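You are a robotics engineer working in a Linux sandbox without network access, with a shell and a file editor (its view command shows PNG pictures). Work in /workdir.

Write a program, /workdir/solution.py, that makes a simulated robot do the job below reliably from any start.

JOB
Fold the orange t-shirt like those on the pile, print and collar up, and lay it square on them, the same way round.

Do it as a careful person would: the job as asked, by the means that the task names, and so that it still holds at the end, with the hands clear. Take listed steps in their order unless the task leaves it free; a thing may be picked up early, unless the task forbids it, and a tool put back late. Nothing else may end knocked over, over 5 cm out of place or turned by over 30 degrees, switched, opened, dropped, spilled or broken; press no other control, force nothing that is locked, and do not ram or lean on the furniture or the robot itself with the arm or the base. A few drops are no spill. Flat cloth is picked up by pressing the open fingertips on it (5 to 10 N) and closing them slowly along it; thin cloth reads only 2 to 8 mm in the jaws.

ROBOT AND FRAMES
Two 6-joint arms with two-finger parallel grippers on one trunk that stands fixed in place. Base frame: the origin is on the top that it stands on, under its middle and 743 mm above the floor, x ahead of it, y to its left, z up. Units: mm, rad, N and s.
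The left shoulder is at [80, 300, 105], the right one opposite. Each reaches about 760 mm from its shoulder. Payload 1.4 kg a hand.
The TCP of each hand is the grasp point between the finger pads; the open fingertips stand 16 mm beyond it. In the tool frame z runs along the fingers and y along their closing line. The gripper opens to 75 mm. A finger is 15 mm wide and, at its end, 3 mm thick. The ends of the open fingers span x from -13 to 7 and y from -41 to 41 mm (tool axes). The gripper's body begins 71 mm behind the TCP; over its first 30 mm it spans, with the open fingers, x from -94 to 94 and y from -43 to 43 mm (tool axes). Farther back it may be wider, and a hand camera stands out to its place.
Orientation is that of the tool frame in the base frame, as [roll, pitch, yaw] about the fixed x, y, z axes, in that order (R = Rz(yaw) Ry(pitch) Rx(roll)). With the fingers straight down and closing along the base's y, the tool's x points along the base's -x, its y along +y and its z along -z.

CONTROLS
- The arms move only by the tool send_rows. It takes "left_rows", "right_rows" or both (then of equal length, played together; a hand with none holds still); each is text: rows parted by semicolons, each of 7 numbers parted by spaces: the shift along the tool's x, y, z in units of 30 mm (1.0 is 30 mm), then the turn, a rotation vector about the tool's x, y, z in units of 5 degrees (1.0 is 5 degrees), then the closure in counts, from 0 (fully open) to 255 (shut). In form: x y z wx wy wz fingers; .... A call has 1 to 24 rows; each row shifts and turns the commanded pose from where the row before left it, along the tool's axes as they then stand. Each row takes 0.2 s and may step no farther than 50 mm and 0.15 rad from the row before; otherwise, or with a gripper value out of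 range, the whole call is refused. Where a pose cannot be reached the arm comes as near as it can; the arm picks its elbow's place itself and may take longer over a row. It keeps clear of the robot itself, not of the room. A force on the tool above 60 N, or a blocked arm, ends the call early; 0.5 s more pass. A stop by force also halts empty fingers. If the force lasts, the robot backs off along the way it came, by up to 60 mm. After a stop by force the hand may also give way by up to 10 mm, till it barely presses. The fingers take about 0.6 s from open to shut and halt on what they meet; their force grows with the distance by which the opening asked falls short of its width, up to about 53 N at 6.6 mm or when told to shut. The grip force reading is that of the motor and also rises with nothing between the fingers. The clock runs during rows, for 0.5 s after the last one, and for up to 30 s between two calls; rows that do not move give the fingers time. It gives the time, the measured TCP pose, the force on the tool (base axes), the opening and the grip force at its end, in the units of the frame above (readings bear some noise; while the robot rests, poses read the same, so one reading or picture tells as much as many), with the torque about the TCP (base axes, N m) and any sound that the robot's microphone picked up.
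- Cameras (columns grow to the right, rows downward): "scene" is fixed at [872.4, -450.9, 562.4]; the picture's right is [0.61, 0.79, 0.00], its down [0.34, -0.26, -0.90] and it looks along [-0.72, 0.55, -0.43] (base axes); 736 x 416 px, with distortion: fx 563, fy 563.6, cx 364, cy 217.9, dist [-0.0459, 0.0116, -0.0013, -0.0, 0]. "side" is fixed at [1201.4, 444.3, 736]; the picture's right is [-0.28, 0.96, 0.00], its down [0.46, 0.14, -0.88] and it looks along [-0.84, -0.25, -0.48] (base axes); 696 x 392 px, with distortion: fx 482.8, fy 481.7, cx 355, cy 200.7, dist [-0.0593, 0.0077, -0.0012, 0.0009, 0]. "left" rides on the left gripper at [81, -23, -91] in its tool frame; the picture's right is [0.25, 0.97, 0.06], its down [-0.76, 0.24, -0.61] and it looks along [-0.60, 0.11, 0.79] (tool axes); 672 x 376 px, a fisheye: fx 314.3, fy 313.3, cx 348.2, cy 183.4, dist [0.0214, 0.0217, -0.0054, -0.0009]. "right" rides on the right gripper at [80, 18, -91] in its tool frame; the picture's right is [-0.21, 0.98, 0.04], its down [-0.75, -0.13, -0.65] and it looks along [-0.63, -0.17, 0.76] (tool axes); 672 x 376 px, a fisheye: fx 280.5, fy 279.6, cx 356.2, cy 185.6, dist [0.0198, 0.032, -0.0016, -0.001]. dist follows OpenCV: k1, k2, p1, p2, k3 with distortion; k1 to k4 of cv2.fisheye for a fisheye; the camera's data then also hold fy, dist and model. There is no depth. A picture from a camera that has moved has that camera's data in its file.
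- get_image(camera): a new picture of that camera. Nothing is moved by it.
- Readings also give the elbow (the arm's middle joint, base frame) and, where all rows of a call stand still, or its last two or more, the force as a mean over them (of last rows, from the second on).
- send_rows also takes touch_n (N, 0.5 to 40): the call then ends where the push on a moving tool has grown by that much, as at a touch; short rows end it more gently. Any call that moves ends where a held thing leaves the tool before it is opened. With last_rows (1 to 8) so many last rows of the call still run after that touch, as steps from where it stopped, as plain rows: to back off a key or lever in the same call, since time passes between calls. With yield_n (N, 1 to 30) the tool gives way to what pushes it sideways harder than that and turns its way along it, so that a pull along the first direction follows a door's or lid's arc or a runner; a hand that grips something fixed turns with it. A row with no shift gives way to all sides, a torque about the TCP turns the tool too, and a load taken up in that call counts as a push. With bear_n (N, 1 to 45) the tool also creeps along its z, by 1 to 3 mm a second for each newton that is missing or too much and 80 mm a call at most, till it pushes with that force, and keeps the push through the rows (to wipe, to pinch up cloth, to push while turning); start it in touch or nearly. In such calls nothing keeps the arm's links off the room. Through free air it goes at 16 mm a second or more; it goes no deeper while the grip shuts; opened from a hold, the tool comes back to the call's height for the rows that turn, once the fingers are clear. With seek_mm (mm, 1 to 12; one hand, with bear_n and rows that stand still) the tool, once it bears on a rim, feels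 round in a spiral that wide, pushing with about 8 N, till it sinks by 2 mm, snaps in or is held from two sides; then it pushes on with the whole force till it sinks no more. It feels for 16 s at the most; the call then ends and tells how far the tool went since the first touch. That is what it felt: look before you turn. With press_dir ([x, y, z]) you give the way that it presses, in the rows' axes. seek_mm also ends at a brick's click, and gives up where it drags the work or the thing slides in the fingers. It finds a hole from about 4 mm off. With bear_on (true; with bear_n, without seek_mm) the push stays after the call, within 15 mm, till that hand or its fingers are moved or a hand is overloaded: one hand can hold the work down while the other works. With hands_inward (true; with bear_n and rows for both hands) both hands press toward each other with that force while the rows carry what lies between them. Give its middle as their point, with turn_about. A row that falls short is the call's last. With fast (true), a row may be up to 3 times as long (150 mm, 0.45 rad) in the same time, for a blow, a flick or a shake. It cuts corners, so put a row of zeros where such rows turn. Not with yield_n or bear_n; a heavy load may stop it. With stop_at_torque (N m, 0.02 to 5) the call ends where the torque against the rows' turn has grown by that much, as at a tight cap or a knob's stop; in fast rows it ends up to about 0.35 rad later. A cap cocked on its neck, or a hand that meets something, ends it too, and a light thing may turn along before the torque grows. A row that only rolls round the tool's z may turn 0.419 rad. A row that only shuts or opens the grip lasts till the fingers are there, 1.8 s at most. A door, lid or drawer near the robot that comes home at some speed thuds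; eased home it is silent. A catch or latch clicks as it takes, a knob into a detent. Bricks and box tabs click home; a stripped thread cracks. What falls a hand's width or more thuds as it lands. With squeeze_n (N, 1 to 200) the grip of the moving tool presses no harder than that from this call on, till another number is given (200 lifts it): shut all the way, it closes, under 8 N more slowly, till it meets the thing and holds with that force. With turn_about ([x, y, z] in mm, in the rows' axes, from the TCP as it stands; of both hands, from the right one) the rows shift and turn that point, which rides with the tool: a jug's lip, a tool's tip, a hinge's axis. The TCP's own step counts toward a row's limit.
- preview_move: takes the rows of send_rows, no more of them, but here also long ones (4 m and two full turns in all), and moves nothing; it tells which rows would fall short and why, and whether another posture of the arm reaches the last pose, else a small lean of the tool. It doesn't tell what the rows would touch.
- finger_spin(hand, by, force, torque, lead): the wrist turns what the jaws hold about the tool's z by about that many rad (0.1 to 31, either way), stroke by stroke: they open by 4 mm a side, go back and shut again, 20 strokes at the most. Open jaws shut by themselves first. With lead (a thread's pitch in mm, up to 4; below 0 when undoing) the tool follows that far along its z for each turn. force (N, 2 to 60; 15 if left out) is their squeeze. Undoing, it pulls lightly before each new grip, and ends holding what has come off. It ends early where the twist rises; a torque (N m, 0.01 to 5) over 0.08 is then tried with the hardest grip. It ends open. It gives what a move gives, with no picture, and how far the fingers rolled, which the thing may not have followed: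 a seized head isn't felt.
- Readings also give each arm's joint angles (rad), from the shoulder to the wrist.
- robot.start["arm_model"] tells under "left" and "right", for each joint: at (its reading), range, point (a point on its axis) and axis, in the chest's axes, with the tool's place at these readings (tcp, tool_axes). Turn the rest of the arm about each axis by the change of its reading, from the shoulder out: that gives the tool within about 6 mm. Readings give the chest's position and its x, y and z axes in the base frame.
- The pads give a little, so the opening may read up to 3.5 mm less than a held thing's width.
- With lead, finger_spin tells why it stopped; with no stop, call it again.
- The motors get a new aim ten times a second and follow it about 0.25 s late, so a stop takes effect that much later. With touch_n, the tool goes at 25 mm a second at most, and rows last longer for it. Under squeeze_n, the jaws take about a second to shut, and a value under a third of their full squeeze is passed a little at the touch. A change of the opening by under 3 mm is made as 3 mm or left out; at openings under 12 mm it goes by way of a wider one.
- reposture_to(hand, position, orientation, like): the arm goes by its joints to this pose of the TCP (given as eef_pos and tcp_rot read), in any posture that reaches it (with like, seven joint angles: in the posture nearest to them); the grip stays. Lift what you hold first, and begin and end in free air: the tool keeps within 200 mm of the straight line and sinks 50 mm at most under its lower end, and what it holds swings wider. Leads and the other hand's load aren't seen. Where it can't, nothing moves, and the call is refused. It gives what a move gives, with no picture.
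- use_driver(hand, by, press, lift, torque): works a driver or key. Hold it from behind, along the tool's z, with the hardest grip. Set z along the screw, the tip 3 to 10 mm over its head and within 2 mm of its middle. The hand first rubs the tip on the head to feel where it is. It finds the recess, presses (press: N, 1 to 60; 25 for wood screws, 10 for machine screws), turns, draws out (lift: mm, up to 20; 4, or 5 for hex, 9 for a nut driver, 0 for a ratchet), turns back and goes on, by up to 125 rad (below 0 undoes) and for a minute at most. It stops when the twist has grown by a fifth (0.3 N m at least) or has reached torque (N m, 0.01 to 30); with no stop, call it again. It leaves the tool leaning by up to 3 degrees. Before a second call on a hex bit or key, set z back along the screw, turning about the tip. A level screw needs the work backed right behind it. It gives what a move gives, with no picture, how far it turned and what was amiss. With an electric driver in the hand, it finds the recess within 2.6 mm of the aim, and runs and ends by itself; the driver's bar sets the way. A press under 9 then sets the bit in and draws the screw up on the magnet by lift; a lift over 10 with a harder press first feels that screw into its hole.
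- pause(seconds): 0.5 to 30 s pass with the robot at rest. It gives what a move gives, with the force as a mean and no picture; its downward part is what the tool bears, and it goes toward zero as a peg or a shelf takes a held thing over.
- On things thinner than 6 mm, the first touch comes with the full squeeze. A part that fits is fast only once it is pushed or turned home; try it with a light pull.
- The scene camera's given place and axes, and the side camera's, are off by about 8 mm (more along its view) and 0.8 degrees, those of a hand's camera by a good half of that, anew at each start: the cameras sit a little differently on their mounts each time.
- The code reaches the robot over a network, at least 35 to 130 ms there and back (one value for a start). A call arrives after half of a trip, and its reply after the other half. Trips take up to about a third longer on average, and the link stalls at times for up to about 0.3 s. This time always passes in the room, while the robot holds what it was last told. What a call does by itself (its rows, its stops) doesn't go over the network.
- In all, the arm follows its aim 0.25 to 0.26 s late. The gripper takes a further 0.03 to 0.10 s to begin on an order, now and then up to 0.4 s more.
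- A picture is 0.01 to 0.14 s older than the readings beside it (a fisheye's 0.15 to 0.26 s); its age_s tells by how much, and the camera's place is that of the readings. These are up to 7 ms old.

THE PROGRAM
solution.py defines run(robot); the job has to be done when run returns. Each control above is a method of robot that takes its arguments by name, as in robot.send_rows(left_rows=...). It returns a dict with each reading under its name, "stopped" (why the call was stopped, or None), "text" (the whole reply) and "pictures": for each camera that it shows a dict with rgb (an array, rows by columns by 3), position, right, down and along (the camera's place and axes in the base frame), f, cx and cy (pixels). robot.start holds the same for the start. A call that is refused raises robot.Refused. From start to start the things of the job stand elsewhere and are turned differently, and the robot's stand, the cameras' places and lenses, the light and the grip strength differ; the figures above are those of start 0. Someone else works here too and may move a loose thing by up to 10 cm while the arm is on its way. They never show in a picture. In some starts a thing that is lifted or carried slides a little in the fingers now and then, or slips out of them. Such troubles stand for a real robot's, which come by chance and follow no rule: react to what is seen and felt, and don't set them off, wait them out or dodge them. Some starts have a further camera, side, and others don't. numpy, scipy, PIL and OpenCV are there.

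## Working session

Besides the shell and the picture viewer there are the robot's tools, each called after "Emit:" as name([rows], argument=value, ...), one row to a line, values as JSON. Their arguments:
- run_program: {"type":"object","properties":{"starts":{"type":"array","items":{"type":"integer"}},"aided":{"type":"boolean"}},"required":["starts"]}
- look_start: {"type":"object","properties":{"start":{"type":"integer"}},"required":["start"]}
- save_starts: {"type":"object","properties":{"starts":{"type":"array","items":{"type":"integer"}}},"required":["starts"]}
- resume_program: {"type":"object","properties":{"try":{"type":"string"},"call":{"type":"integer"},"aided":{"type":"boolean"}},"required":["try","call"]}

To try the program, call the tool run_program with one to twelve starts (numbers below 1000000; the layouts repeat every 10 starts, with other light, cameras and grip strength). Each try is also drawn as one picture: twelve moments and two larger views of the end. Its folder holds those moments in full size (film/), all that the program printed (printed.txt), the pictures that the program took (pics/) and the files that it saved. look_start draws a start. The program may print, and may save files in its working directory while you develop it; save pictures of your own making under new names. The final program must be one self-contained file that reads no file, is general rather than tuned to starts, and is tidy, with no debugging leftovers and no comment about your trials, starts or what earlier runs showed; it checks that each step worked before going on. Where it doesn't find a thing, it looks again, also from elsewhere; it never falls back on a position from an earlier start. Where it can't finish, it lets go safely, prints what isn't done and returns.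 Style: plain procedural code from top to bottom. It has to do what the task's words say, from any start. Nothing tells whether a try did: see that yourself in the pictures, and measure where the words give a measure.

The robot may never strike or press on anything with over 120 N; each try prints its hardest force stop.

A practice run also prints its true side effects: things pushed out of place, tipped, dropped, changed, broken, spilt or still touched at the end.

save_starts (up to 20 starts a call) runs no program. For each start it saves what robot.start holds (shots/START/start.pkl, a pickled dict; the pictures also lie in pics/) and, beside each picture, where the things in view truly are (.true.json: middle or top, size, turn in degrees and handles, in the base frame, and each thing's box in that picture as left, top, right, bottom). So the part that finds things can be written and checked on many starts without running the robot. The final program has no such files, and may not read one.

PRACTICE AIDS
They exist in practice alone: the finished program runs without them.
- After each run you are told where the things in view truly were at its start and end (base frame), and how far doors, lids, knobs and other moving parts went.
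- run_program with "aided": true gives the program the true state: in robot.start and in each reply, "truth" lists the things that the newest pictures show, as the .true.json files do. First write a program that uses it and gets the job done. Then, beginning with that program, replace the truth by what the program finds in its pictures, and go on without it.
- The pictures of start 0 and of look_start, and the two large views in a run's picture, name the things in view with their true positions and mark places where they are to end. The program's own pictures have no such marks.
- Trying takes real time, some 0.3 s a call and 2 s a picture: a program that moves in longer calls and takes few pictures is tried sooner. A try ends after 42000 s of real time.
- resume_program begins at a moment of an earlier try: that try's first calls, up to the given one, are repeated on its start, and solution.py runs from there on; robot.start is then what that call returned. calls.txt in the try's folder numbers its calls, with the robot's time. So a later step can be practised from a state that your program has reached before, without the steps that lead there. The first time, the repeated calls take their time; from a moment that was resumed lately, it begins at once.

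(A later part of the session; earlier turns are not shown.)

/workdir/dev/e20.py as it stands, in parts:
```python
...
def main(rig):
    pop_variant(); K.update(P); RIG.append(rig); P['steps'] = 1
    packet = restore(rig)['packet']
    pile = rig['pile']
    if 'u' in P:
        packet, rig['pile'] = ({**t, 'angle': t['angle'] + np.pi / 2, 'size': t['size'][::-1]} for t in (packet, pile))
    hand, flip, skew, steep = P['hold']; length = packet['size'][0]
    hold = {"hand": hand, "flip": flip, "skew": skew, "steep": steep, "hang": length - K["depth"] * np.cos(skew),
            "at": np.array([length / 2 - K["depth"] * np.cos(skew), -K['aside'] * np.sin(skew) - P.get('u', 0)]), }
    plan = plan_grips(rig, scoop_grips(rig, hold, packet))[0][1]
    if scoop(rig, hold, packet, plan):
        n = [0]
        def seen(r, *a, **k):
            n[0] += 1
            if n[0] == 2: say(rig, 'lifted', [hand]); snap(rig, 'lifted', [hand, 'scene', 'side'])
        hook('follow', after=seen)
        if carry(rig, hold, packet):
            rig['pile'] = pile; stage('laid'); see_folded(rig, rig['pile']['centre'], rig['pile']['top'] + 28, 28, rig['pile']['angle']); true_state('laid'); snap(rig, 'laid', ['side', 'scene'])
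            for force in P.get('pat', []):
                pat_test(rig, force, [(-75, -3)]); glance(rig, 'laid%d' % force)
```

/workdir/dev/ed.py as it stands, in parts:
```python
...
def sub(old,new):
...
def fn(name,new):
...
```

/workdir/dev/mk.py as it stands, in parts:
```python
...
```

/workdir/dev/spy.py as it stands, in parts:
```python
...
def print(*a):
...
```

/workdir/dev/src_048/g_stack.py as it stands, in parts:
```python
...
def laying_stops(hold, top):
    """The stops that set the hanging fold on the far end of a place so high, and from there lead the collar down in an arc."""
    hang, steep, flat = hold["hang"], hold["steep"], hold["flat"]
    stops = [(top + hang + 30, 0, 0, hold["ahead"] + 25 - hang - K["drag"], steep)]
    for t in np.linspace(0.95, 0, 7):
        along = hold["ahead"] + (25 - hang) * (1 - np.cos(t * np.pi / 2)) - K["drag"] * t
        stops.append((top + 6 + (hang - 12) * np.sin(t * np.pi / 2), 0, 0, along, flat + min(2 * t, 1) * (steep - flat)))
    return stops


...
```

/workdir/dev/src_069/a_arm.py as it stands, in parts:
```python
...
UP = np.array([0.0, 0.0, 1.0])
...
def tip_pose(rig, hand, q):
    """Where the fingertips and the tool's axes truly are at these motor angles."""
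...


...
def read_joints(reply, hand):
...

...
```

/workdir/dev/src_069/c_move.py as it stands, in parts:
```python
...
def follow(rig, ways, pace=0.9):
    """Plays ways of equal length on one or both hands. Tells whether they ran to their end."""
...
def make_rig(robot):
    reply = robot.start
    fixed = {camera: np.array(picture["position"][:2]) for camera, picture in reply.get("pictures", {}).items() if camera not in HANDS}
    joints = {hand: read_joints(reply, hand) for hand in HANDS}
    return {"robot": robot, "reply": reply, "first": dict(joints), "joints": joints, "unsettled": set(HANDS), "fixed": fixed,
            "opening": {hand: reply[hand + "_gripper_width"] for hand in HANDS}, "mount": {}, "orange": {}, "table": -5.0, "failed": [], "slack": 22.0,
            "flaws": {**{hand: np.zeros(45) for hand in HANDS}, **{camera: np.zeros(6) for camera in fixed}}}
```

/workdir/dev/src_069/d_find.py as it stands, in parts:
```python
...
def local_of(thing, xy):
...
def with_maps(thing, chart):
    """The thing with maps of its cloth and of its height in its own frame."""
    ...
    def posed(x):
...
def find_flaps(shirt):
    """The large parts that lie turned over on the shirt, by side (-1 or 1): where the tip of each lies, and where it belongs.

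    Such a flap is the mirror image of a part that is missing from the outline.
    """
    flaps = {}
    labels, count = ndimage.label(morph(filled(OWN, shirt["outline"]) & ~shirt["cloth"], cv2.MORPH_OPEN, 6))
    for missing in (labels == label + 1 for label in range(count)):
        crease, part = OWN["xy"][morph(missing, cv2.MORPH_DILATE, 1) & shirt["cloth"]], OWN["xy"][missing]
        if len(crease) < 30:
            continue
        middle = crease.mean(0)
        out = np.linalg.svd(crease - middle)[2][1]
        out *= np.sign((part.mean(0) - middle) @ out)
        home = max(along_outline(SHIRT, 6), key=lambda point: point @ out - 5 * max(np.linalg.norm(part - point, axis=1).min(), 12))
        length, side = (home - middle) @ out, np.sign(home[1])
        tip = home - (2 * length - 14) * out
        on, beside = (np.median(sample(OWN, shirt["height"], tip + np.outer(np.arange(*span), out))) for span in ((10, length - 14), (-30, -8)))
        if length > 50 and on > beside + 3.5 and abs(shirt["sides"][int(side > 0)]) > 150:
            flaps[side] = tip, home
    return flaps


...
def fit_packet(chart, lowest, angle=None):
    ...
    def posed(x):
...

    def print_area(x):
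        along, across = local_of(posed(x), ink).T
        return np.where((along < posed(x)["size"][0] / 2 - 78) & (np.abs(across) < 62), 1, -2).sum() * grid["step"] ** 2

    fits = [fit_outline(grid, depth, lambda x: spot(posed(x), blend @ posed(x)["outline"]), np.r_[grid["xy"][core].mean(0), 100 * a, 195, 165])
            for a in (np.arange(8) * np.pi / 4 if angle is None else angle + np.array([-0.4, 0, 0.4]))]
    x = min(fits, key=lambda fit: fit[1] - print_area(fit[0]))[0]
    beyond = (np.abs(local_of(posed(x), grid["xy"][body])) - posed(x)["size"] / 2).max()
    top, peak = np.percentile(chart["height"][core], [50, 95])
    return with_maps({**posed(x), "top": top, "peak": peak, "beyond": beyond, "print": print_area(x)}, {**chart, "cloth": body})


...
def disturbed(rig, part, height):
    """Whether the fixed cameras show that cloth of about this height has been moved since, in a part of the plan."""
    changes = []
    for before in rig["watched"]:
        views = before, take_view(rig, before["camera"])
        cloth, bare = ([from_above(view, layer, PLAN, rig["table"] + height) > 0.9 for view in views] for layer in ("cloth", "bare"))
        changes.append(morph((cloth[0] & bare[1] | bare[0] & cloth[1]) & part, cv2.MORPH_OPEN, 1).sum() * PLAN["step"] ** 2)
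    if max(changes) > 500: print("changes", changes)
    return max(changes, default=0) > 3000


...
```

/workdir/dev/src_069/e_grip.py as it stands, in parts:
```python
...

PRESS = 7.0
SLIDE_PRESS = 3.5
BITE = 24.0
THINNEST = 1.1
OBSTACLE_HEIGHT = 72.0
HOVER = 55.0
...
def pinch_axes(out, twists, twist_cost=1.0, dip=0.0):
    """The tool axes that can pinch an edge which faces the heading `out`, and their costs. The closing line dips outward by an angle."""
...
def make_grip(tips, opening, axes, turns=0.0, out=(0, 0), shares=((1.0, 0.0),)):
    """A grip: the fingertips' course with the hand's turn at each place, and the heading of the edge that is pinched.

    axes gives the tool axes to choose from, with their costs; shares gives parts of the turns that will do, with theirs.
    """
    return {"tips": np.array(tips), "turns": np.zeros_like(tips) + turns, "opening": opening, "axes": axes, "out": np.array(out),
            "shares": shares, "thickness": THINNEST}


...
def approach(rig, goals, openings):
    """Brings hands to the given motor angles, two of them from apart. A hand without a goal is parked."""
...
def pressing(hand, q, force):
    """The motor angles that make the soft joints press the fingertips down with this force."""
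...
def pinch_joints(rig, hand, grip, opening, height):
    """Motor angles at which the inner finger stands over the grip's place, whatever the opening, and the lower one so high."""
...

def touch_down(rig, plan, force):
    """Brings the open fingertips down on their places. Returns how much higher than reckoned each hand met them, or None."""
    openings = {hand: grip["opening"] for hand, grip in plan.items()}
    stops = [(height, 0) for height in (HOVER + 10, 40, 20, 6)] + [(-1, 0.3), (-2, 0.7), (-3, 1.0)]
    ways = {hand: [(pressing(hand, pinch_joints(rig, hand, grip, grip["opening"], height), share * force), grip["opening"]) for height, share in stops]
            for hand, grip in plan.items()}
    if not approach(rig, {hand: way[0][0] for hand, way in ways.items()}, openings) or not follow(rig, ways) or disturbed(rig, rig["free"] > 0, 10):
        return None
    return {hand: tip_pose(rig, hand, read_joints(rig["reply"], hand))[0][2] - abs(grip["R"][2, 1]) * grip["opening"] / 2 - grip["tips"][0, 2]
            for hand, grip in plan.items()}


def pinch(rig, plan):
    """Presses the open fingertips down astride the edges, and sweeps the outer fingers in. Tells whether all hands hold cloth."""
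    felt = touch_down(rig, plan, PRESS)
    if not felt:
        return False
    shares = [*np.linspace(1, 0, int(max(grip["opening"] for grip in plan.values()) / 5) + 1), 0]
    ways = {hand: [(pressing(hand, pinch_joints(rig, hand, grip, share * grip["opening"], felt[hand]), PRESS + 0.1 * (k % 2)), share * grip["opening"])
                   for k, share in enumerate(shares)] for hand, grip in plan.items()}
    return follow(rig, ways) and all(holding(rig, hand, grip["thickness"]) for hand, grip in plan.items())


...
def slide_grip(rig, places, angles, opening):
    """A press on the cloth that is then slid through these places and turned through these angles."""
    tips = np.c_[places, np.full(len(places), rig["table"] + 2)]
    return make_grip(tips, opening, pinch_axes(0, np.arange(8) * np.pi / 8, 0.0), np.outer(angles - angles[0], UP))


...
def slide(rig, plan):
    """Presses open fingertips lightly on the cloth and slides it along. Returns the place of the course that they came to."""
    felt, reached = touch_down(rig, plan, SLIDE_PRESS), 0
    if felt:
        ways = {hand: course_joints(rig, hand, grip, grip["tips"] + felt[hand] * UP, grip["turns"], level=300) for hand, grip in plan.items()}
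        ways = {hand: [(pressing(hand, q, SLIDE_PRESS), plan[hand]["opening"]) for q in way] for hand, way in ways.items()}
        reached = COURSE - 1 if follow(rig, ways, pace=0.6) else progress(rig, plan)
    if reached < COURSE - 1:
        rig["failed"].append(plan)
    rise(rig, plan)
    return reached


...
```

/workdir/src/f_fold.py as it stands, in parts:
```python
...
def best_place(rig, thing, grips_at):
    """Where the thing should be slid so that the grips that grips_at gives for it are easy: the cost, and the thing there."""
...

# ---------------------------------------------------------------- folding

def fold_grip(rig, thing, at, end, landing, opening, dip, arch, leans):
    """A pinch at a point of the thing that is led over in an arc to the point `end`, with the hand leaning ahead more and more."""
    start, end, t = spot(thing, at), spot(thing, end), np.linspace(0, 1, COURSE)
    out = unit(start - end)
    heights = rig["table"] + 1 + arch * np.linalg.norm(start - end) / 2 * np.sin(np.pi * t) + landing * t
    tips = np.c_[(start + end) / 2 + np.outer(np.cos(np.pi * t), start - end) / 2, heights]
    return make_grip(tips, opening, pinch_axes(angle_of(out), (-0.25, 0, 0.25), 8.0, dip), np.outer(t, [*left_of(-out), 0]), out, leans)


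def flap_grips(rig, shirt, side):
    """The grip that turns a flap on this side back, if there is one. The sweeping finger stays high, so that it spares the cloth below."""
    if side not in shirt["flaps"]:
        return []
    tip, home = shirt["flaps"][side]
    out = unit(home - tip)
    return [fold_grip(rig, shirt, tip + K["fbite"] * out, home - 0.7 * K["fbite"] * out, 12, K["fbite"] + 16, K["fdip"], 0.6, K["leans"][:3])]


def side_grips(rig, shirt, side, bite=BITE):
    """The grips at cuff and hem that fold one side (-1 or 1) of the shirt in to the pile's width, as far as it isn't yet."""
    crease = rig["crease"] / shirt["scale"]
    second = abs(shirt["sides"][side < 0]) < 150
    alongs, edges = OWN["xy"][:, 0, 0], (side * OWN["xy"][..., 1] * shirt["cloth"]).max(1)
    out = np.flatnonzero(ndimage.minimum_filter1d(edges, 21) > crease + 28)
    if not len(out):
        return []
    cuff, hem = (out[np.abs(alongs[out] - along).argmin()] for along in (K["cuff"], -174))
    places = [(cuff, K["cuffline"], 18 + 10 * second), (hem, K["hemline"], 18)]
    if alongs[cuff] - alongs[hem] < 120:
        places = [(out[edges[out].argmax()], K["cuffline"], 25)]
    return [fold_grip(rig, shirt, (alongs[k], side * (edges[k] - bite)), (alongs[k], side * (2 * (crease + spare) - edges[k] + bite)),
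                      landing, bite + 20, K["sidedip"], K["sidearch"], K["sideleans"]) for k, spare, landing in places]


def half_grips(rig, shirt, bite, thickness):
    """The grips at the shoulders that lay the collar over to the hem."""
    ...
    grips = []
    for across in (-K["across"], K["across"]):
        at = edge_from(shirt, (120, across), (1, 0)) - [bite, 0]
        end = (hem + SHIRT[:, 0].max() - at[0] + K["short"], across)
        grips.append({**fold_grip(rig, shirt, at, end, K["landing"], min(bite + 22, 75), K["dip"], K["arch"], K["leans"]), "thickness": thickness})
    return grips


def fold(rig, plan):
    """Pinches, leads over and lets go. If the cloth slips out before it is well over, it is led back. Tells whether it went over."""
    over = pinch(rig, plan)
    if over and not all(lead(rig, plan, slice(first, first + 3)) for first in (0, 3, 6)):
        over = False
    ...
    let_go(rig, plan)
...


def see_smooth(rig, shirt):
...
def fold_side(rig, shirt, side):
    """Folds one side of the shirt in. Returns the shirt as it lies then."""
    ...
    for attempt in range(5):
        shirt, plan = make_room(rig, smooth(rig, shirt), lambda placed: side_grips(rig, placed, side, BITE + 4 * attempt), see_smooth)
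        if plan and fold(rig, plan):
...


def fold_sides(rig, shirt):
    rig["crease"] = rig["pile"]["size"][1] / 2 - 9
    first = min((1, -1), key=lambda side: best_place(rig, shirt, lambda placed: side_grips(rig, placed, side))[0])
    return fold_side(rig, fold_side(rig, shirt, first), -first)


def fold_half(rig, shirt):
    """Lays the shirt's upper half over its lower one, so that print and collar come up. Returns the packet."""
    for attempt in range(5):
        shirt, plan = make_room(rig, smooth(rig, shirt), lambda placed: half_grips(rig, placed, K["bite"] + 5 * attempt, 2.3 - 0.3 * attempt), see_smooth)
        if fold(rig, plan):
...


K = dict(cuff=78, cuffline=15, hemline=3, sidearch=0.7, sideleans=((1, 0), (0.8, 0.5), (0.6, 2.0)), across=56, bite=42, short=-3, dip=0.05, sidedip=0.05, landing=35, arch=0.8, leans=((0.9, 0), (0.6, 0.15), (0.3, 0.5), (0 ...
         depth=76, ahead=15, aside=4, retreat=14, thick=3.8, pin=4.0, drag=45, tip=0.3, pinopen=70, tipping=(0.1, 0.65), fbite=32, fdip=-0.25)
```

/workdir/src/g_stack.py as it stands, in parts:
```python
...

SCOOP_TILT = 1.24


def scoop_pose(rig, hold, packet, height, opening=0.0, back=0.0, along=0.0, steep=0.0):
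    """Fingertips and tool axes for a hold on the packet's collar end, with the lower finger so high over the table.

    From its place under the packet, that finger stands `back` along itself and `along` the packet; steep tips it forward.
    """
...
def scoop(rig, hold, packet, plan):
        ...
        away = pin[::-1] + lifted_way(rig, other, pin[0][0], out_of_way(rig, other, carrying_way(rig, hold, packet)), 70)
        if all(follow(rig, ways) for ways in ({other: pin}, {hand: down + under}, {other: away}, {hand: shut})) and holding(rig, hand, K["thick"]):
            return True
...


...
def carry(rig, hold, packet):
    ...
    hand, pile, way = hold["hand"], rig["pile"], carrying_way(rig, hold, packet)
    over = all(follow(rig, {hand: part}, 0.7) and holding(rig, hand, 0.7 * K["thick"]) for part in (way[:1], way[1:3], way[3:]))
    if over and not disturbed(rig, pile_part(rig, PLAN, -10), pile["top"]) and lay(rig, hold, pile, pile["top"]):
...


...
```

```bash
cd /workdir; cp -r src dev/src_080; cp dev/src_060/g_stack.py src/; cd dev; cat > edit81.py <<'EOF'
from ed import *
import re
# ---- constants in place of K
s=open('/workdir/src/f_fold.py').read(); s=s[:s.index('\n\nK = dict(')]; open('/workdir/src/f_fold.py','w').write(s)
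sub('''# ---------------------------------------------------------------- folding

''','''# ---------------------------------------------------------------- folding

EDGE_BITE = 24.0
FLAP_BITE = 32.0
SHOULDER_BITE = 42.0

# By how much the hand may lean ahead at the end of a fold, and what that costs.
SIDE_LEANS = ((1.0, 0.0), (0.8, 0.5), (0.6, 2.0))
LEANS = ((0.9, 0.0), (0.6, 0.15), (0.3, 0.5), (0.0, 1.5))


''')
sub('BITE = 24.0\nTHINNEST','THINNEST')
sub('''    return [fold_grip(rig, shirt, tip + K["fbite"] * out, home - 0.7 * K["fbite"] * out, 12, K["fbite"] + 16, K["fdip"], 0.6, K["leans"][:3])]''',
'''    grip = fold_grip(rig, shirt, tip + FLAP_BITE * out, home - 0.7 * FLAP_BITE * out, 12, FLAP_BITE + 16, -0.25, 0.6, LEANS[:3])
    return [{**grip, "press": FLAP_PRESS}]''')
sub('PRESS = 7.0\n','PRESS = 7.0\nFLAP_PRESS = 4.5\n')
sub('''"shares": shares, "thickness": THINNEST}''','''"shares": shares, "thickness": THINNEST, "press": PRESS}''')
sub('''def side_grips(rig, shirt, side, bite=BITE):''','''def side_grips(rig, shirt, side, bite=EDGE_BITE):''')
sub('(K["cuff"], -174)','(78, -174)')
sub('[(cuff, K["cuffline"], 18 + 10 * second), (hem, K["hemline"], 18)]','[(cuff, 15, 18 + 10 * second), (hem, 3, 18)]')
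sub('K["cuffline"], 25)]','15, 25)]')
sub('K["sidedip"], K["sidearch"], K["sideleans"])','0.05, 0.7, SIDE_LEANS)')
sub('(-K["across"], K["across"])','(-56, 56)')
sub('at[0] + K["short"], across)','at[0] + 3, across)')
sub('K["landing"], min(bite + 22, 75), K["dip"], K["arch"], K["leans"])','35, min(bite + 22, 75), 0.05, 0.8, LEANS)')
sub('side, BITE + 4 * attempt)','side, EDGE_BITE + 4 * attempt)')
sub('K["bite"] + 5 * attempt','SHOULDER_BITE + 5 * attempt')
# ---- press per grip
fn('touch_down','''
def touch_down(rig, plan):
    """Brings the open fingertips down on their places. Returns how much higher than reckoned each hand met them, or None."""
    openings = {hand: grip["opening"] for hand, grip in plan.items()}
    stops = [(height, 0) for height in (HOVER + 10, 40, 20, 6)] + [(-1, 0.3), (-2, 0.7), (-3, 1.0)]
    ways = {hand: [(pressing(hand, pinch_joints(rig, hand, grip, grip["opening"], height), share * grip["press"]), grip["opening"])
                   for height, share in stops] for hand, grip in plan.items()}
    if not approach(rig, {hand: way[0][0] for hand, way in ways.items()}, openings) or not follow(rig, ways) or disturbed(rig, rig["free"] > 0, 10):
        return None
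    return {hand: tip_pose(rig, hand, read_joints(rig["reply"], hand))[0][2] - abs(grip["R"][2, 1]) * grip["opening"] / 2 - grip["tips"][0, 2]
            for hand, grip in plan.items()}
''')
sub('touch_down(rig, plan, PRESS)','touch_down(rig, plan)')
sub('felt[hand]), PRESS + 0.1 * (k % 2)), share * grip["opening"])','felt[hand]), grip["press"] + 0.1 * (k % 2)), share * grip["opening"])')
sub('touch_down(rig, plan, SLIDE_PRESS), 0','touch_down(rig, plan), 0')
sub('''    return make_grip(tips, opening, pinch_axes(0, np.arange(8) * np.pi / 8, 0.0), np.outer(angles - angles[0], UP))''',
'''    return {**make_grip(tips, opening, pinch_axes(0, np.arange(8) * np.pi / 8, 0.0), np.outer(angles - angles[0], UP)), "press": SLIDE_PRESS}''')
# ---- crease, flap first, shape
fn('fold_sides','''
def fold_sides(rig, shirt):
    """Folds both sides in to the pile's width, beginning with one that has a flap. Returns the shirt as it lies then."""
    rig["crease"] = np.clip(rig["pile"]["size"][1] / 2 - 13, 74 * shirt["scale"], 77 * shirt["scale"])
    first = min(shirt["flaps"] or (1, -1), key=lambda side: best_place(rig, shirt, lambda placed: side_grips(rig, placed, side))[0])
    return fold_side(rig, fold_side(rig, shirt, first), -first)
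''')
sub('length, side = (home - middle) @ out, np.sign(home[1])','length, side = (home - middle) @ out, int(np.sign(home[1]))')
sub('abs(shirt["sides"][int(side > 0)]) > 150','abs(shirt["sides"][side > 0]) > 150')
sub('''        fold(rig, plan)
        shirt = see_smooth(rig, shirt)
    return shirt''','''        fold(rig, plan)
        shirt = see_smooth(rig, shirt)
        rig["shape"] = shirt["cloth"]
    return shirt''')
sub('"slack": 22.0','"slack": 14.0')
sub('''    if max(changes) > 500: print("changes", changes)\n''','')
sub('''    beyond = (np.abs(local_of(posed(x), grid["xy"][body])) - posed(x)["size"] / 2).max()
    top, peak = np.percentile(chart["height"][core], [50, 95])
    return with_maps({**posed(x), "top": top, "peak": peak, "beyond": beyond, "print": print_area(x)}, {**chart, "cloth": body})''',
'''    return with_maps({**posed(x), "top": np.median(chart["height"][core]), "print": print_area(x)}, {**chart, "cloth": body})''')
# ---- stack constants
s=open('/workdir/src/g_stack.py').read()
s=s.replace('SCOOP_TILT = 1.24\n','''SCOOP_TILT = 1.24
SCOOP_DEPTH = 76.0
SCOOP_OVERRUN = 14.0
PIN_PRESS = 4.0
TRAIL = 45.0
PACKET_IN_JAWS = (3.8, 15.0)
''')
for k,v in dict(depth='SCOOP_DEPTH',retreat='SCOOP_OVERRUN',pin='PIN_PRESS',drag='TRAIL',aside='4',ahead='hold["ahead"]').items(): s=s.replace('K["%s"]'%k,v)
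s=s.replace('holding(rig, hand, K["thick"])','holding(rig, hand, *PACKET_IN_JAWS)').replace('0.7 * K["thick"]','0.7 * PACKET_IN_JAWS[0]')
s=s.replace('''"hang": length - SCOOP_DEPTH * np.cos(skew),
''','''"hang": length - SCOOP_DEPTH * np.cos(skew), "ahead": 15 + 16 * np.sin(skew) ** 2,
''')
open('/workdir/src/g_stack.py','w').write(s)
fn('holding','''
def holding(rig, hand, least=THINNEST, most=np.inf):
    """Whether the hand's fingers stand as far apart as the cloth that they should hold is thick."""
    return least < rig["reply"][hand + "_gripper_width"] < most
''')
EOF
python edit81.py; grep -n 'K\[' ../src/*.py; sed -i 's/K.update(P)/globals().update({k: v for k, v in P.items() if k.isupper()})/' e9.py; cat e9.py; grep -n "K\b" e16.py e20.py t35.py | head; W=200 sh L.sh 069 55 "CHECKPOINT scoop" 20
```

```text
def main(rig):
    pop_variant(); globals().update({k: v for k, v in P.items() if k.isupper()})
    job(rig['robot'])
e16.py:23:    pop_variant(); K.update(P); RIG.append(rig)
e16.py:26:    hold = {"hand": hand, "flip": flip, "skew": skew, "steep": K['steep'], "flat": K['flat'], "hang": length - K["depth"] * np.cos(skew),
e16.py:27:            "at": np.array([length / 2 - K["depth"] * np.cos(skew), -K.get('aside', 15) * np.sin(skew)]), }
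e20.py:11:    pop_variant(); K.update(P); RIG.append(rig); P['steps'] = 1
e20.py:17:    hold = {"hand": hand, "flip": flip, "skew": skew, "steep": steep, "hang": length - K["depth"] * np.cos(skew),
e20.py:18:            "at": np.array([length / 2 - K["depth"] * np.cos(skew), -K['aside'] * np.sin(skew) - P.get('u', 0)]), }
t35.py:7:    for K['dip'],b in ((0.15,36),(0.05,42),(0,42),(-0.08,42)):
CHECKPOINT scoop 378
== scooped call 386 clock 533.0 real 2190
 left [ 328.6 -202.5 18.2] off [ 1.6 -2.3 0.5] q [-1.01 0.64 2.14 -0.89 0.47 1.73] F [-0.6, -0.1, 0.0] w 32.2
 scooped [[317.0, -230.0, 10.0], 51.0)]
changes [(1250.0), (0.0)]
== above call 398 clock 543.3 real 2337
 left [597.1 449.2 217.1] off [ 1.3 -3.4 -4.9] q [ 0.16 0.29 1.5 0.36 -0.11 1.6 ] F [1.7, 1.2, 0.9] w 32.2
== laid call 400 clock 550.5 real 2410
 left [387.1 439.3 146.6] off [ 1.3 -3.1 -2.8] q [-0.03 -0.24 2.36 0.19 -0.7 1.29] F [0.0, 0.3, -0.6] w 60.5
== laid seen call 412 clock 561.7 real 2422
 (511,446) 156 scale 1.0 size [232.09 198.21] top 76.1 peak 88.69 beyond 20.65 print 2544.75
Not done: the shirt does not lie square on the pile.
```

```bash
cd /workdir/dev; for i in $(seq 12); do echo steps=1; done > queue.txt; python mk.py && python -m pyflakes ../solution.py; python mk.py w e9; python -c "
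import ast;ast.parse(open('/workdir/solution.py').read())"; ls ../runs | tail -3; ls ../runs/069_start50
```

```text
078_start54
079_start54
080_start54
calls.txt
dbg.txt
film
film.png
log.pkl
pics
printed.txt
solution.py
python3.13: No module named pyflakes
```

Emit:
run_program(starts=[70,71,72,73,74,75,76,77,78,79,80,86], aided=true)

```text
start 70: the program ran to its end; ended at 830 s after 660 calls; force stops 0; side effects: none; picture: runs/081_start70/film.png
truly, at the start (base frame, mm): orange club t-shirt middle [310.0, 100.0, 0.0], its own corners (two of the hem, then the upper outer ends) [[530.0, -12.0, -1.0], [263.0, -149.0, -1.0], [224.0, 72.0, 16.0], [459.0, 297.0, -1.0]], the middle of its top edge [219.0, 258.0, -1.0], 96% lying open; shirt basket middle [515.0, 448.0, 29.0], turned 28.0 degrees; folded club t-shirt middle [667.0, 202.0, 38.0]; folded club t-shirt middle [663.0, 204.0, 18.0]; shirt board middle [664.0, 204.0, 3.0], turned 13.0 degrees
truly, at the end (base frame, mm): orange club t-shirt middle [269.0, 24.0, 10.0], its own corners (two of the hem, then the upper outer ends) [[338.0, 97.0, 16.0], [366.0, 68.0, 15.0], [238.0, 83.0, 16.0], [239.0, 57.0, 5.0]], the middle of its top edge [331.0, 82.0, 21.0], 26% lying open; shirt basket middle [515.0, 448.0, 29.0], turned 28.0 degrees; folded club t-shirt middle [667.0, 202.0, 38.0]; folded club t-shirt middle [663.0, 204.0, 18.0]; shirt board middle [664.0, 204.0, 3.0], turned 13.0 degrees

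start 71: the program ran to its end; ended at 502 s after 361 calls; force stops 0; side effects: none; picture: runs/081_start71/film.png
truly, at the start (base frame, mm): orange club t-shirt middle [317.0, 246.0, -3.0], its own corners (two of the hem, then the upper outer ends) [[100.0, 114.0, -4.0], [126.0, 414.0, -3.0], [438.0, 466.0, -2.0], [398.0, 7.0, -2.0]], the middle of its top edge [497.0, 230.0, -4.0], 100% lying open; folded club t-shirt middle [428.0, 577.0, 35.0]; folded club t-shirt middle [425.0, 574.0, 16.0]; shirt board middle [425.0, 575.0, 0.0], turned 84.0 degrees; shirt basket middle [119.0, 616.0, 27.0], turned 87.0 degrees
truly, at the end (base frame, mm): orange club t-shirt middle [436.0, 572.0, 60.0], its own corners (two of the hem, then the upper outer ends) [[356.0, 568.0, 69.0], [363.0, 590.0, 73.0], [418.0, 526.0, 66.0], [385.0, 583.0, 59.0]], the middle of its top edge [350.0, 578.0, 59.0], 25% lying open; folded club t-shirt middle [428.0, 577.0, 35.0]; folded club t-shirt middle [425.0, 574.0, 16.0]; shirt board middle [425.0, 575.0, 0.0], turned 84.0 degrees

start 72: the program ran to its end; ended at 502 s after 360 calls; force stops 0; side effects: none; picture: runs/081_start72/film.png
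truly, at the start (base frame, mm): orange club t-shirt middle [296.0, 81.0, -7.0], its own corners (two of the hem, then the upper outer ends) [[44.0, 112.0, -8.0], [250.0, 331.0, -8.0], [525.0, 177.0, 5.0], [211.0, -155.0, -6.0]], the middle of its top edge [427.0, -42.0, -8.0], 100% lying open; shirt basket middle [399.0, 475.0, 23.0], turned 19.0 degrees; folded club t-shirt middle [609.0, 242.0, 32.0]; folded club t-shirt middle [605.0, 241.0, 12.0]; shirt board middle [605.0, 242.0, -3.0], turned 58.0 degrees
truly, at the end (base frame, mm): orange club t-shirt middle [617.0, 234.0, 56.0], its own corners (two of the hem, then the upper outer ends) [[550.0, 275.0, 62.0], [559.0, 285.0, 51.0], [587.0, 198.0, 63.0], [608.0, 187.0, 51.0]], the middle of its top edge [547.0, 284.0, 47.0], 24% lying open; folded club t-shirt middle [609.0, 242.0, 31.0]; shirt basket middle [399.0, 475.0, 23.0], turned 19.0 degrees; folded club t-shirt middle [605.0, 241.0, 12.0]; shirt board middle [605.0, 242.0, -3.0], turned 58.0 degrees

start 73: the program ran to its end; ended at 628 s after 459 calls; force stops 0; side effects: none; picture: runs/081_start73/film.png
truly, at the start (base frame, mm): orange club t-shirt middle [316.0, 165.0, -7.0], its own corners (two of the hem, then the upper outer ends) [[563.0, 224.0, -8.0], [426.0, 4.0, -8.0], [135.0, -10.0, -8.0], [311.0, 415.0, -7.0]], the middle of its top edge [149.0, 233.0, -8.0], 100% lying open; folded club t-shirt middle [602.0, 398.0, 31.0]; folded club t-shirt middle [598.0, 396.0, 12.0]; shirt board middle [598.0, 397.0, -4.0], turned 75.0 degrees; shirt basket middle [360.0, 562.0, 23.0], turned 59.0 degrees
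truly, at the end (base frame, mm): orange club t-shirt middle [606.0, 384.0, 56.0], its own corners (two of the hem, then the upper outer ends) [[521.0, 392.0, 63.0], [552.0, 420.0, 59.0], [566.0, 329.0, 62.0], [583.0, 453.0, 56.0]], the middle of its top edge [520.0, 409.0, 49.0], 24% lying open; folded club t-shirt middle [602.0, 398.0, 31.0]; folded club t-shirt middle [598.0, 396.0, 12.0]; shirt board middle [598.0, 397.0, -4.0], turned 75.0 degrees; shirt basket middle [360.0, 562.0, 23.0], turned 59.0 degrees

start 74: the program ran to its end; ended at 627 s after 477 calls; force stops 0; side effects: none; picture: runs/081_start74/film.png
truly, at the start (base frame, mm): orange club t-shirt middle [327.0, -59.0, -1.0], its own corners (two of the hem, then the upper outer ends) [[504.0, -242.0, -1.0], [205.0, -282.0, -1.0], [86.0, 11.0, 0.0], [542.0, 72.0, 0.0]], the middle of its top edge [304.0, 120.0, -1.0], 100% lying open; shirt basket middle [671.0, 164.0, 30.0], turned 9.0 degrees; folded club t-shirt middle [671.0, -139.0, 38.0]; folded club t-shirt middle [666.0, -138.0, 19.0]; shirt board middle [667.0, -137.0, 3.0], turned 31.0 degrees
truly, at the end (base frame, mm): orange club t-shirt middle [667.0, -139.0, 60.0], its own corners (two of the hem, then the upper outer ends) [[600.0, -77.0, 66.0], [631.0, -54.0, 66.0], [625.0, -157.0, 56.0], [692.0, -97.0, 67.0]], the middle of its top edge [611.0, -61.0, 64.0], 26% lying open; folded club t-shirt middle [670.0, -139.0, 37.0]; folded club t-shirt middle [666.0, -138.0, 18.0]; shirt board middle [667.0, -137.0, 3.0], turned 31.0 degrees; shirt basket middle [671.0, 164.0, 30.0], turned 9.0 degrees

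start 75: the program ran to its end; ended at 554 s after 407 calls; force stops 0; side effects: none; picture: runs/081_start75/film.png
truly, at the start (base frame, mm): orange club t-shirt middle [316.0, 153.0, -3.0], its own corners (two of the hem, then the upper outer ends) [[72.0, 101.0, -4.0], [193.0, 377.0, -4.0], [429.0, 189.0, 15.0], [323.0, -92.0, -4.0]], the middle of its top edge [484.0, 89.0, -4.0], 99% lying open; folded club t-shirt middle [502.0, 456.0, 35.0]; folded club t-shirt middle [499.0, 453.0, 15.0]; shirt board middle [499.0, 454.0, 0.0], turned 83.0 degrees; shirt basket middle [249.0, 554.0, 26.0], turned 78.0 degrees
truly, at the end (base frame, mm): orange club t-shirt middle [518.0, 449.0, 58.0], its own corners (two of the hem, then the upper outer ends) [[437.0, 451.0, 69.0], [451.0, 483.0, 69.0], [484.0, 403.0, 68.0], [480.0, 488.0, 60.0]], the middle of its top edge [433.0, 464.0, 56.0], 25% lying open; folded club t-shirt middle [502.0, 456.0, 34.0]; folded club t-shirt middle [499.0, 453.0, 15.0]; shirt board middle [499.0, 454.0, 0.0], turned 83.0 degrees; shirt basket middle [249.0, 554.0, 26.0], turned 78.0 degrees

start 76: the program ran to its end; ended at 658 s after 473 calls; force stops 0; side effects: none; picture: runs/081_start76/film.png
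truly, at the start (base frame, mm): orange club t-shirt middle [317.0, -236.0, -3.0], its own corners (two of the hem, then the upper outer ends) [[321.0, -490.0, -4.0], [207.0, -314.0, 22.0], [181.0, -23.0, -3.0], [561.0, -283.0, -3.0]], the middle of its top edge [416.0, -88.0, -4.0], 100% lying open; folded club t-shirt middle [565.0, -538.0, 35.0]; folded club t-shirt middle [564.0, -534.0, 16.0]; shirt board middle [565.0, -534.0, 0.0], turned -32.0 degrees; shirt basket middle [741.0, -307.0, 27.0], turned -36.0 degrees
truly, at the end (base frame, mm): orange club t-shirt middle [559.0, -539.0, 62.0], its own corners (two of the hem, then the upper outer ends) [[594.0, -461.0, 62.0], [628.0, -505.0, 46.0], [522.0, -492.0, 68.0], [622.0, -526.0, 57.0]], the middle of its top edge [621.0, -457.0, 56.0], 26% lying open; folded club t-shirt middle [565.0, -538.0, 34.0]; folded club t-shirt middle [564.0, -534.0, 15.0]; shirt board middle [565.0, -534.0, 0.0], turned -32.0 degrees; shirt basket middle [741.0, -307.0, 27.0], turned -36.0 degrees

start 77: the program ran to its end; ended at 459 s after 354 calls; force stops 0; side effects: none; picture: runs/081_start77/film.png
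truly, at the start (base frame, mm): orange club t-shirt middle [320.0, -131.0, -6.0], its own corners (two of the hem, then the upper outer ends) [[463.0, -337.0, 1.0], [166.0, -333.0, -7.0], [92.0, -26.0, -6.0], [551.0, -35.0, -5.0]], the middle of its top edge [323.0, 49.0, -7.0], 100% lying open; folded club t-shirt middle [581.0, -291.0, 32.0]; folded club t-shirt middle [578.0, -287.0, 13.0]; shirt board middle [580.0, -287.0, -3.0], turned -14.0 degrees; shirt basket middle [711.0, -37.0, 24.0], turned -10.0 degrees
truly, at the end (base frame, mm): orange club t-shirt middle [583.0, -286.0, 58.0], its own corners (two of the hem, then the upper outer ends) [[586.0, -203.0, 60.0], [621.0, -204.0, 61.0], [619.0, -276.0, 51.0], [629.0, -282.0, 61.0]], the middle of its top edge [601.0, -187.0, 57.0], 25% lying open; folded club t-shirt middle [581.0, -289.0, 31.0]; folded club t-shirt middle [578.0, -286.0, 13.0]; shirt board middle [580.0, -287.0, -3.0], turned -14.0 degrees

start 78: the program ran to its end; ended at 463 s after 332 calls; force stops 0; side effects: none; picture: runs/081_start78/film.png
truly, at the start (base frame, mm): orange club t-shirt middle [321.0, 184.0, -6.0], its own corners (two of the hem, then the upper outer ends) [[575.0, 197.0, -6.0], [409.0, -55.0, -6.0], [109.0, 47.0, -5.0], [363.0, 432.0, -5.0]], the middle of its top edge [170.0, 283.0, -6.0], 100% lying open; folded club t-shirt middle [587.0, 413.0, 33.0]; folded club t-shirt middle [583.0, 410.0, 14.0]; shirt board middle [583.0, 411.0, -2.0], turned 81.0 degrees; shirt basket middle [332.0, 605.0, 25.0], turned 64.0 degrees
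truly, at the end (base frame, mm): orange club t-shirt middle [596.0, 404.0, 57.0], its own corners (two of the hem, then the upper outer ends) [[521.0, 408.0, 58.0], [533.0, 432.0, 58.0], [540.0, 380.0, 56.0], [578.0, 471.0, 64.0]], the middle of its top edge [513.0, 409.0, 49.0], 24% lying open; folded club t-shirt middle [586.0, 413.0, 33.0]; folded club t-shirt middle [583.0, 410.0, 13.0]; shirt board middle [583.0, 411.0, -2.0], turned 81.0 degrees; shirt basket middle [332.0, 605.0, 25.0], turned 64.0 degrees

start 79: the program ran to its end; ended at 463 s after 334 calls; force stops 0; side effects: none; picture: runs/081_start79/film.png
truly, at the start (base frame, mm): orange club t-shirt middle [322.0, 261.0, -6.0], its own corners (two of the hem, then the upper outer ends) [[565.0, 330.0, -7.0], [459.0, 48.0, -7.0], [166.0, 125.0, -8.0], [304.0, 510.0, -7.0]], the middle of its top edge [153.0, 321.0, -7.0], 100% lying open; folded club t-shirt middle [519.0, 613.0, 32.0]; folded club t-shirt middle [516.0, 610.0, 12.0]; shirt board middle [516.0, 611.0, -3.0], turned 85.0 degrees; shirt basket middle [219.0, 672.0, 23.0], turned 81.0 degrees
truly, at the end (base frame, mm): orange club t-shirt middle [532.0, 610.0, 56.0], its own corners (two of the hem, then the upper outer ends) [[447.0, 602.0, 60.0], [452.0, 632.0, 61.0], [501.0, 574.0, 53.0], [509.0, 660.0, 58.0]], the middle of its top edge [440.0, 615.0, 58.0], 26% lying open; folded club t-shirt middle [519.0, 613.0, 31.0]; folded club t-shirt middle [516.0, 610.0, 12.0]; shirt board middle [516.0, 611.0, -3.0], turned 85.0 degrees

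start 80: the program ran to its end; ended at 524 s after 410 calls; force stops 0; side effects: none; picture: runs/081_start80/film.png
truly, at the start (base frame, mm): orange club t-shirt middle [310.0, 100.0, 0.0], its own corners (two of the hem, then the upper outer ends) [[530.0, -12.0, -1.0], [263.0, -149.0, -1.0], [224.0, 72.0, 16.0], [459.0, 297.0, -1.0]], the middle of its top edge [219.0, 258.0, -1.0], 96% lying open; shirt basket middle [515.0, 448.0, 29.0], turned 28.0 degrees; folded club t-shirt middle [667.0, 202.0, 38.0]; folded club t-shirt middle [663.0, 204.0, 18.0]; shirt board middle [664.0, 204.0, 3.0], turned 13.0 degrees
truly, at the end (base frame, mm): orange club t-shirt middle [665.0, 202.0, 60.0], its own corners (two of the hem, then the upper outer ends) [[628.0, 281.0, 62.0], [663.0, 290.0, 64.0], [615.0, 206.0, 63.0], [695.0, 251.0, 57.0]], the middle of its top edge [639.0, 293.0, 63.0], 26% lying open; shirt basket middle [515.0, 448.0, 29.0], turned 28.0 degrees; folded club t-shirt middle [666.0, 203.0, 37.0]; folded club t-shirt middle [662.0, 205.0, 18.0]; shirt board middle [664.0, 204.0, 3.0], turned 13.0 degrees

start 86: the program ran to its end; ended at 734 s after 546 calls; force stops 0; side effects: none; picture: runs/081_start86/film.png
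truly, at the start (base frame, mm): orange club t-shirt middle [317.0, -236.0, -3.0], its own corners (two of the hem, then the upper outer ends) [[321.0, -490.0, -4.0], [207.0, -314.0, 22.0], [181.0, -23.0, -3.0], [561.0, -283.0, -3.0]], the middle of its top edge [416.0, -88.0, -4.0], 100% lying open; folded club t-shirt middle [565.0, -538.0, 35.0]; folded club t-shirt middle [564.0, -534.0, 16.0]; shirt board middle [565.0, -534.0, 0.0], turned -32.0 degrees; shirt basket middle [741.0, -307.0, 27.0], turned -36.0 degrees
truly, at the end (base frame, mm): orange club t-shirt middle [558.0, -546.0, 61.0], its own corners (two of the hem, then the upper outer ends) [[598.0, -470.0, 55.0], [582.0, -557.0, 45.0], [529.0, -511.0, 67.0], [617.0, -526.0, 60.0]], the middle of its top edge [614.0, -462.0, 52.0], 24% lying open; folded club t-shirt middle [565.0, -537.0, 34.0]; folded club t-shirt middle [564.0, -533.0, 15.0]; shirt board middle [565.0, -534.0, 0.0], turned -32.0 degrees; shirt basket middle [741.0, -307.0, 27.0], turned -36.0 degrees
```

```bash
cd /workdir/dev; python ev.py 081; for s in 70 71 72 73 74 75 76 77 78 79 80 86; do echo -n "$s: "; tail -2 ../runs/081_start$s/dbg.txt | tr '\n' ' ' | cut -c1-200; echo; done; python res.py 081: 4 480 l
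```

```text
70 not laid ['the folded shirt is not on the pile.']
  80 l 0.0 0.6 0.3 | mean -1 1 | neck 94 6 | corners -83 -84, 99 -70, 81 88, -93 74 | turn 5 | z 12 34 open 0.26
  71 l 0.0 0.0 0.3 | mean -8 4 | neck 78 7 | corners -95 -77, 80 -71, 79 85, -93 80 | turn 2 | z 14 38 open 0.25
  72 l 0.0 0.1 0.3 | mean -11 3 | neck 75 -3 | corners -98 -68, 74 -72, 80 68, -91 78 | turn -2 | z 14 39 open 0.24
  73 l 0.0 0.1 0.3 | mean -7 12 | neck 82 11 | corners -98 -53, 87 -51, 94 73, -87 94 | turn -3 | z 14 34 open 0.24
  74 r 0.0 0.8 0.3 | mean 2 3 | neck 97 10 | corners -78 -79, 97 -70, 83 88, -91 77 | turn 3 | z 12 30 open 0.26
  75 l 0.0 -0.1 0.3 | mean -17 5 | neck 69 0 | corners -110 -69, 67 -74, 73 79, -97 84 | turn -2 | z 13 34 open 0.25
  76 r 0.0 0.7 0.3 | mean -4 5 | neck 98 -5 | corners -83 -74, 95 -73, 84 81, -89 74 | turn 1 | z 17 41 open 0.26
  86 r 0.0 0.7 0.3 | mean -11 1 | neck 90 -2 | corners -92 -81, 89 -60, 79 76, -94 73 | turn 4 | z 15 36 open 0.24
  77 r 0.0 0.8 0.3 | mean 3 -1 | neck 104 5 | corners -75 -82, 100 -67, 92 72, -86 73 | turn 2 | z 15 34 open 0.25
  78 l 0.0 0.0 0.3 | mean -11 7 | neck 71 15 | corners -100 -66, 81 -55, 99 61, -98 81 | turn -1 | z 14 38 open 0.24
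  79 l 0.0 0.2 0.3 | mean -13 2 | neck 79 5 | corners -102 -78, 77 -76, 78 78, -100 83 | turn 0 | z 14 33 open 0.26
70:     left [329.9 120.3 110.3] off [-0.4 -1.6 -1.7] q [-0.08  0.54  1.56  1.47  1.14  0.59] F [-1.3, -0.8, -0.4] w 60.0 Not done: the folded shirt is not on the pile. 

71:     (429,575) 173 scale 1.0 size [197.39 165.97] top 80.17 print 4707.0 The shirt is folded and lies on the pile. 

72:     (614,239) 146 scale 1.0 size [197.35 164.15] top 77.23 print 4668.75 The shirt is folded and lies on the pile. 

73:     (612,389) 164 scale 1.0 size [193.45 163.36] top 92.51 print 3354.75 The shirt is folded and lies on the pile. 

74:     (653,-131) 123 scale 1.0 size [199.99 177.68] top 77.26 print 5244.75 The shirt is folded and lies on the pile. 

75:     (505,453) 171 scale 1.0 size [210.6  172.49] top 78.41 print 4830.75 The shirt is folded and lies on the pile. 

76:     (568,-531) 59 scale 1.0 size [203.88 172.19] top 81.22 print 4776.75 The shirt is folded and lies on the pile. 

77:     (586,-274) 78 scale 1.0 size [209.54 169.54] top 78.35 print 5267.25 The shirt is folded and lies on the pile. 

78:     (588,411) 170 scale 1.0 size [204.8  163.82] top 78.13 print 4857.75 The shirt is folded and lies on the pile. 

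79:     (518,612) 175 scale 1.0 size [211.58 173.06] top 77.85 print 5262.75 The shirt is folded and lies on the pile. 

80:     (655,205) 107 scale 1.0 size [196.6 169.8] top 77.61 print 4851.0 The shirt is folded and lies on the pile. 

86:     (565,-539) 59 scale 1.0 size [201.16 170.61] top 85.23 print 4632.75 The shirt is folded and lies on the pile. 

70 'steps': 1 skew 0.5 0.6 0.5 0.5  w 7.9 7.3 7.5 6.8 fails 1 0 notes 0 the folded shirt is not on the pile.
80 'steps': 1 skew 0.6 off [-1  1] top 34 w 7.6 fails 0 0 notes 0
71 'steps': 1 skew 0.0 off [-8  4] top 38 w 9.0 fails 0 0 notes 0
72 'steps': 1 skew 0.1 off [-11   3] top 39 w 7.3 fails 0 0 notes 0
73 'steps': 1 skew 0.1 off [-7 12] top 34 w 7.4 fails 0 0 notes 0
74 'steps': 1 skew 0.6 0.8 off [2 3] top 30 w 74.5 6.0 fails 0 0 notes 1
75 'steps': 1 skew -0.1 off [-17   5] top 34 w 7.5 fails 0 0 notes 0
76 'steps': 1 skew 0.7 off [-4  5] top 41 w 5.1 fails 0 0 notes 0
86 'steps': 1 skew 0.7 off [-11   1] top 36 w 6.4 fails 0 0 notes 0
77 'steps': 1 skew 0.8 off [ 3 -1] top 34 w 6.5 fails 0 0 notes 0
78 'steps': 1 skew 0.0 off [-11   7] top 38 w 8.8 fails 0 0 notes 0
79 'steps': 1 skew 0.2 off [-13   2] top 33 w 8.6 fails 0 0 notes 0
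```

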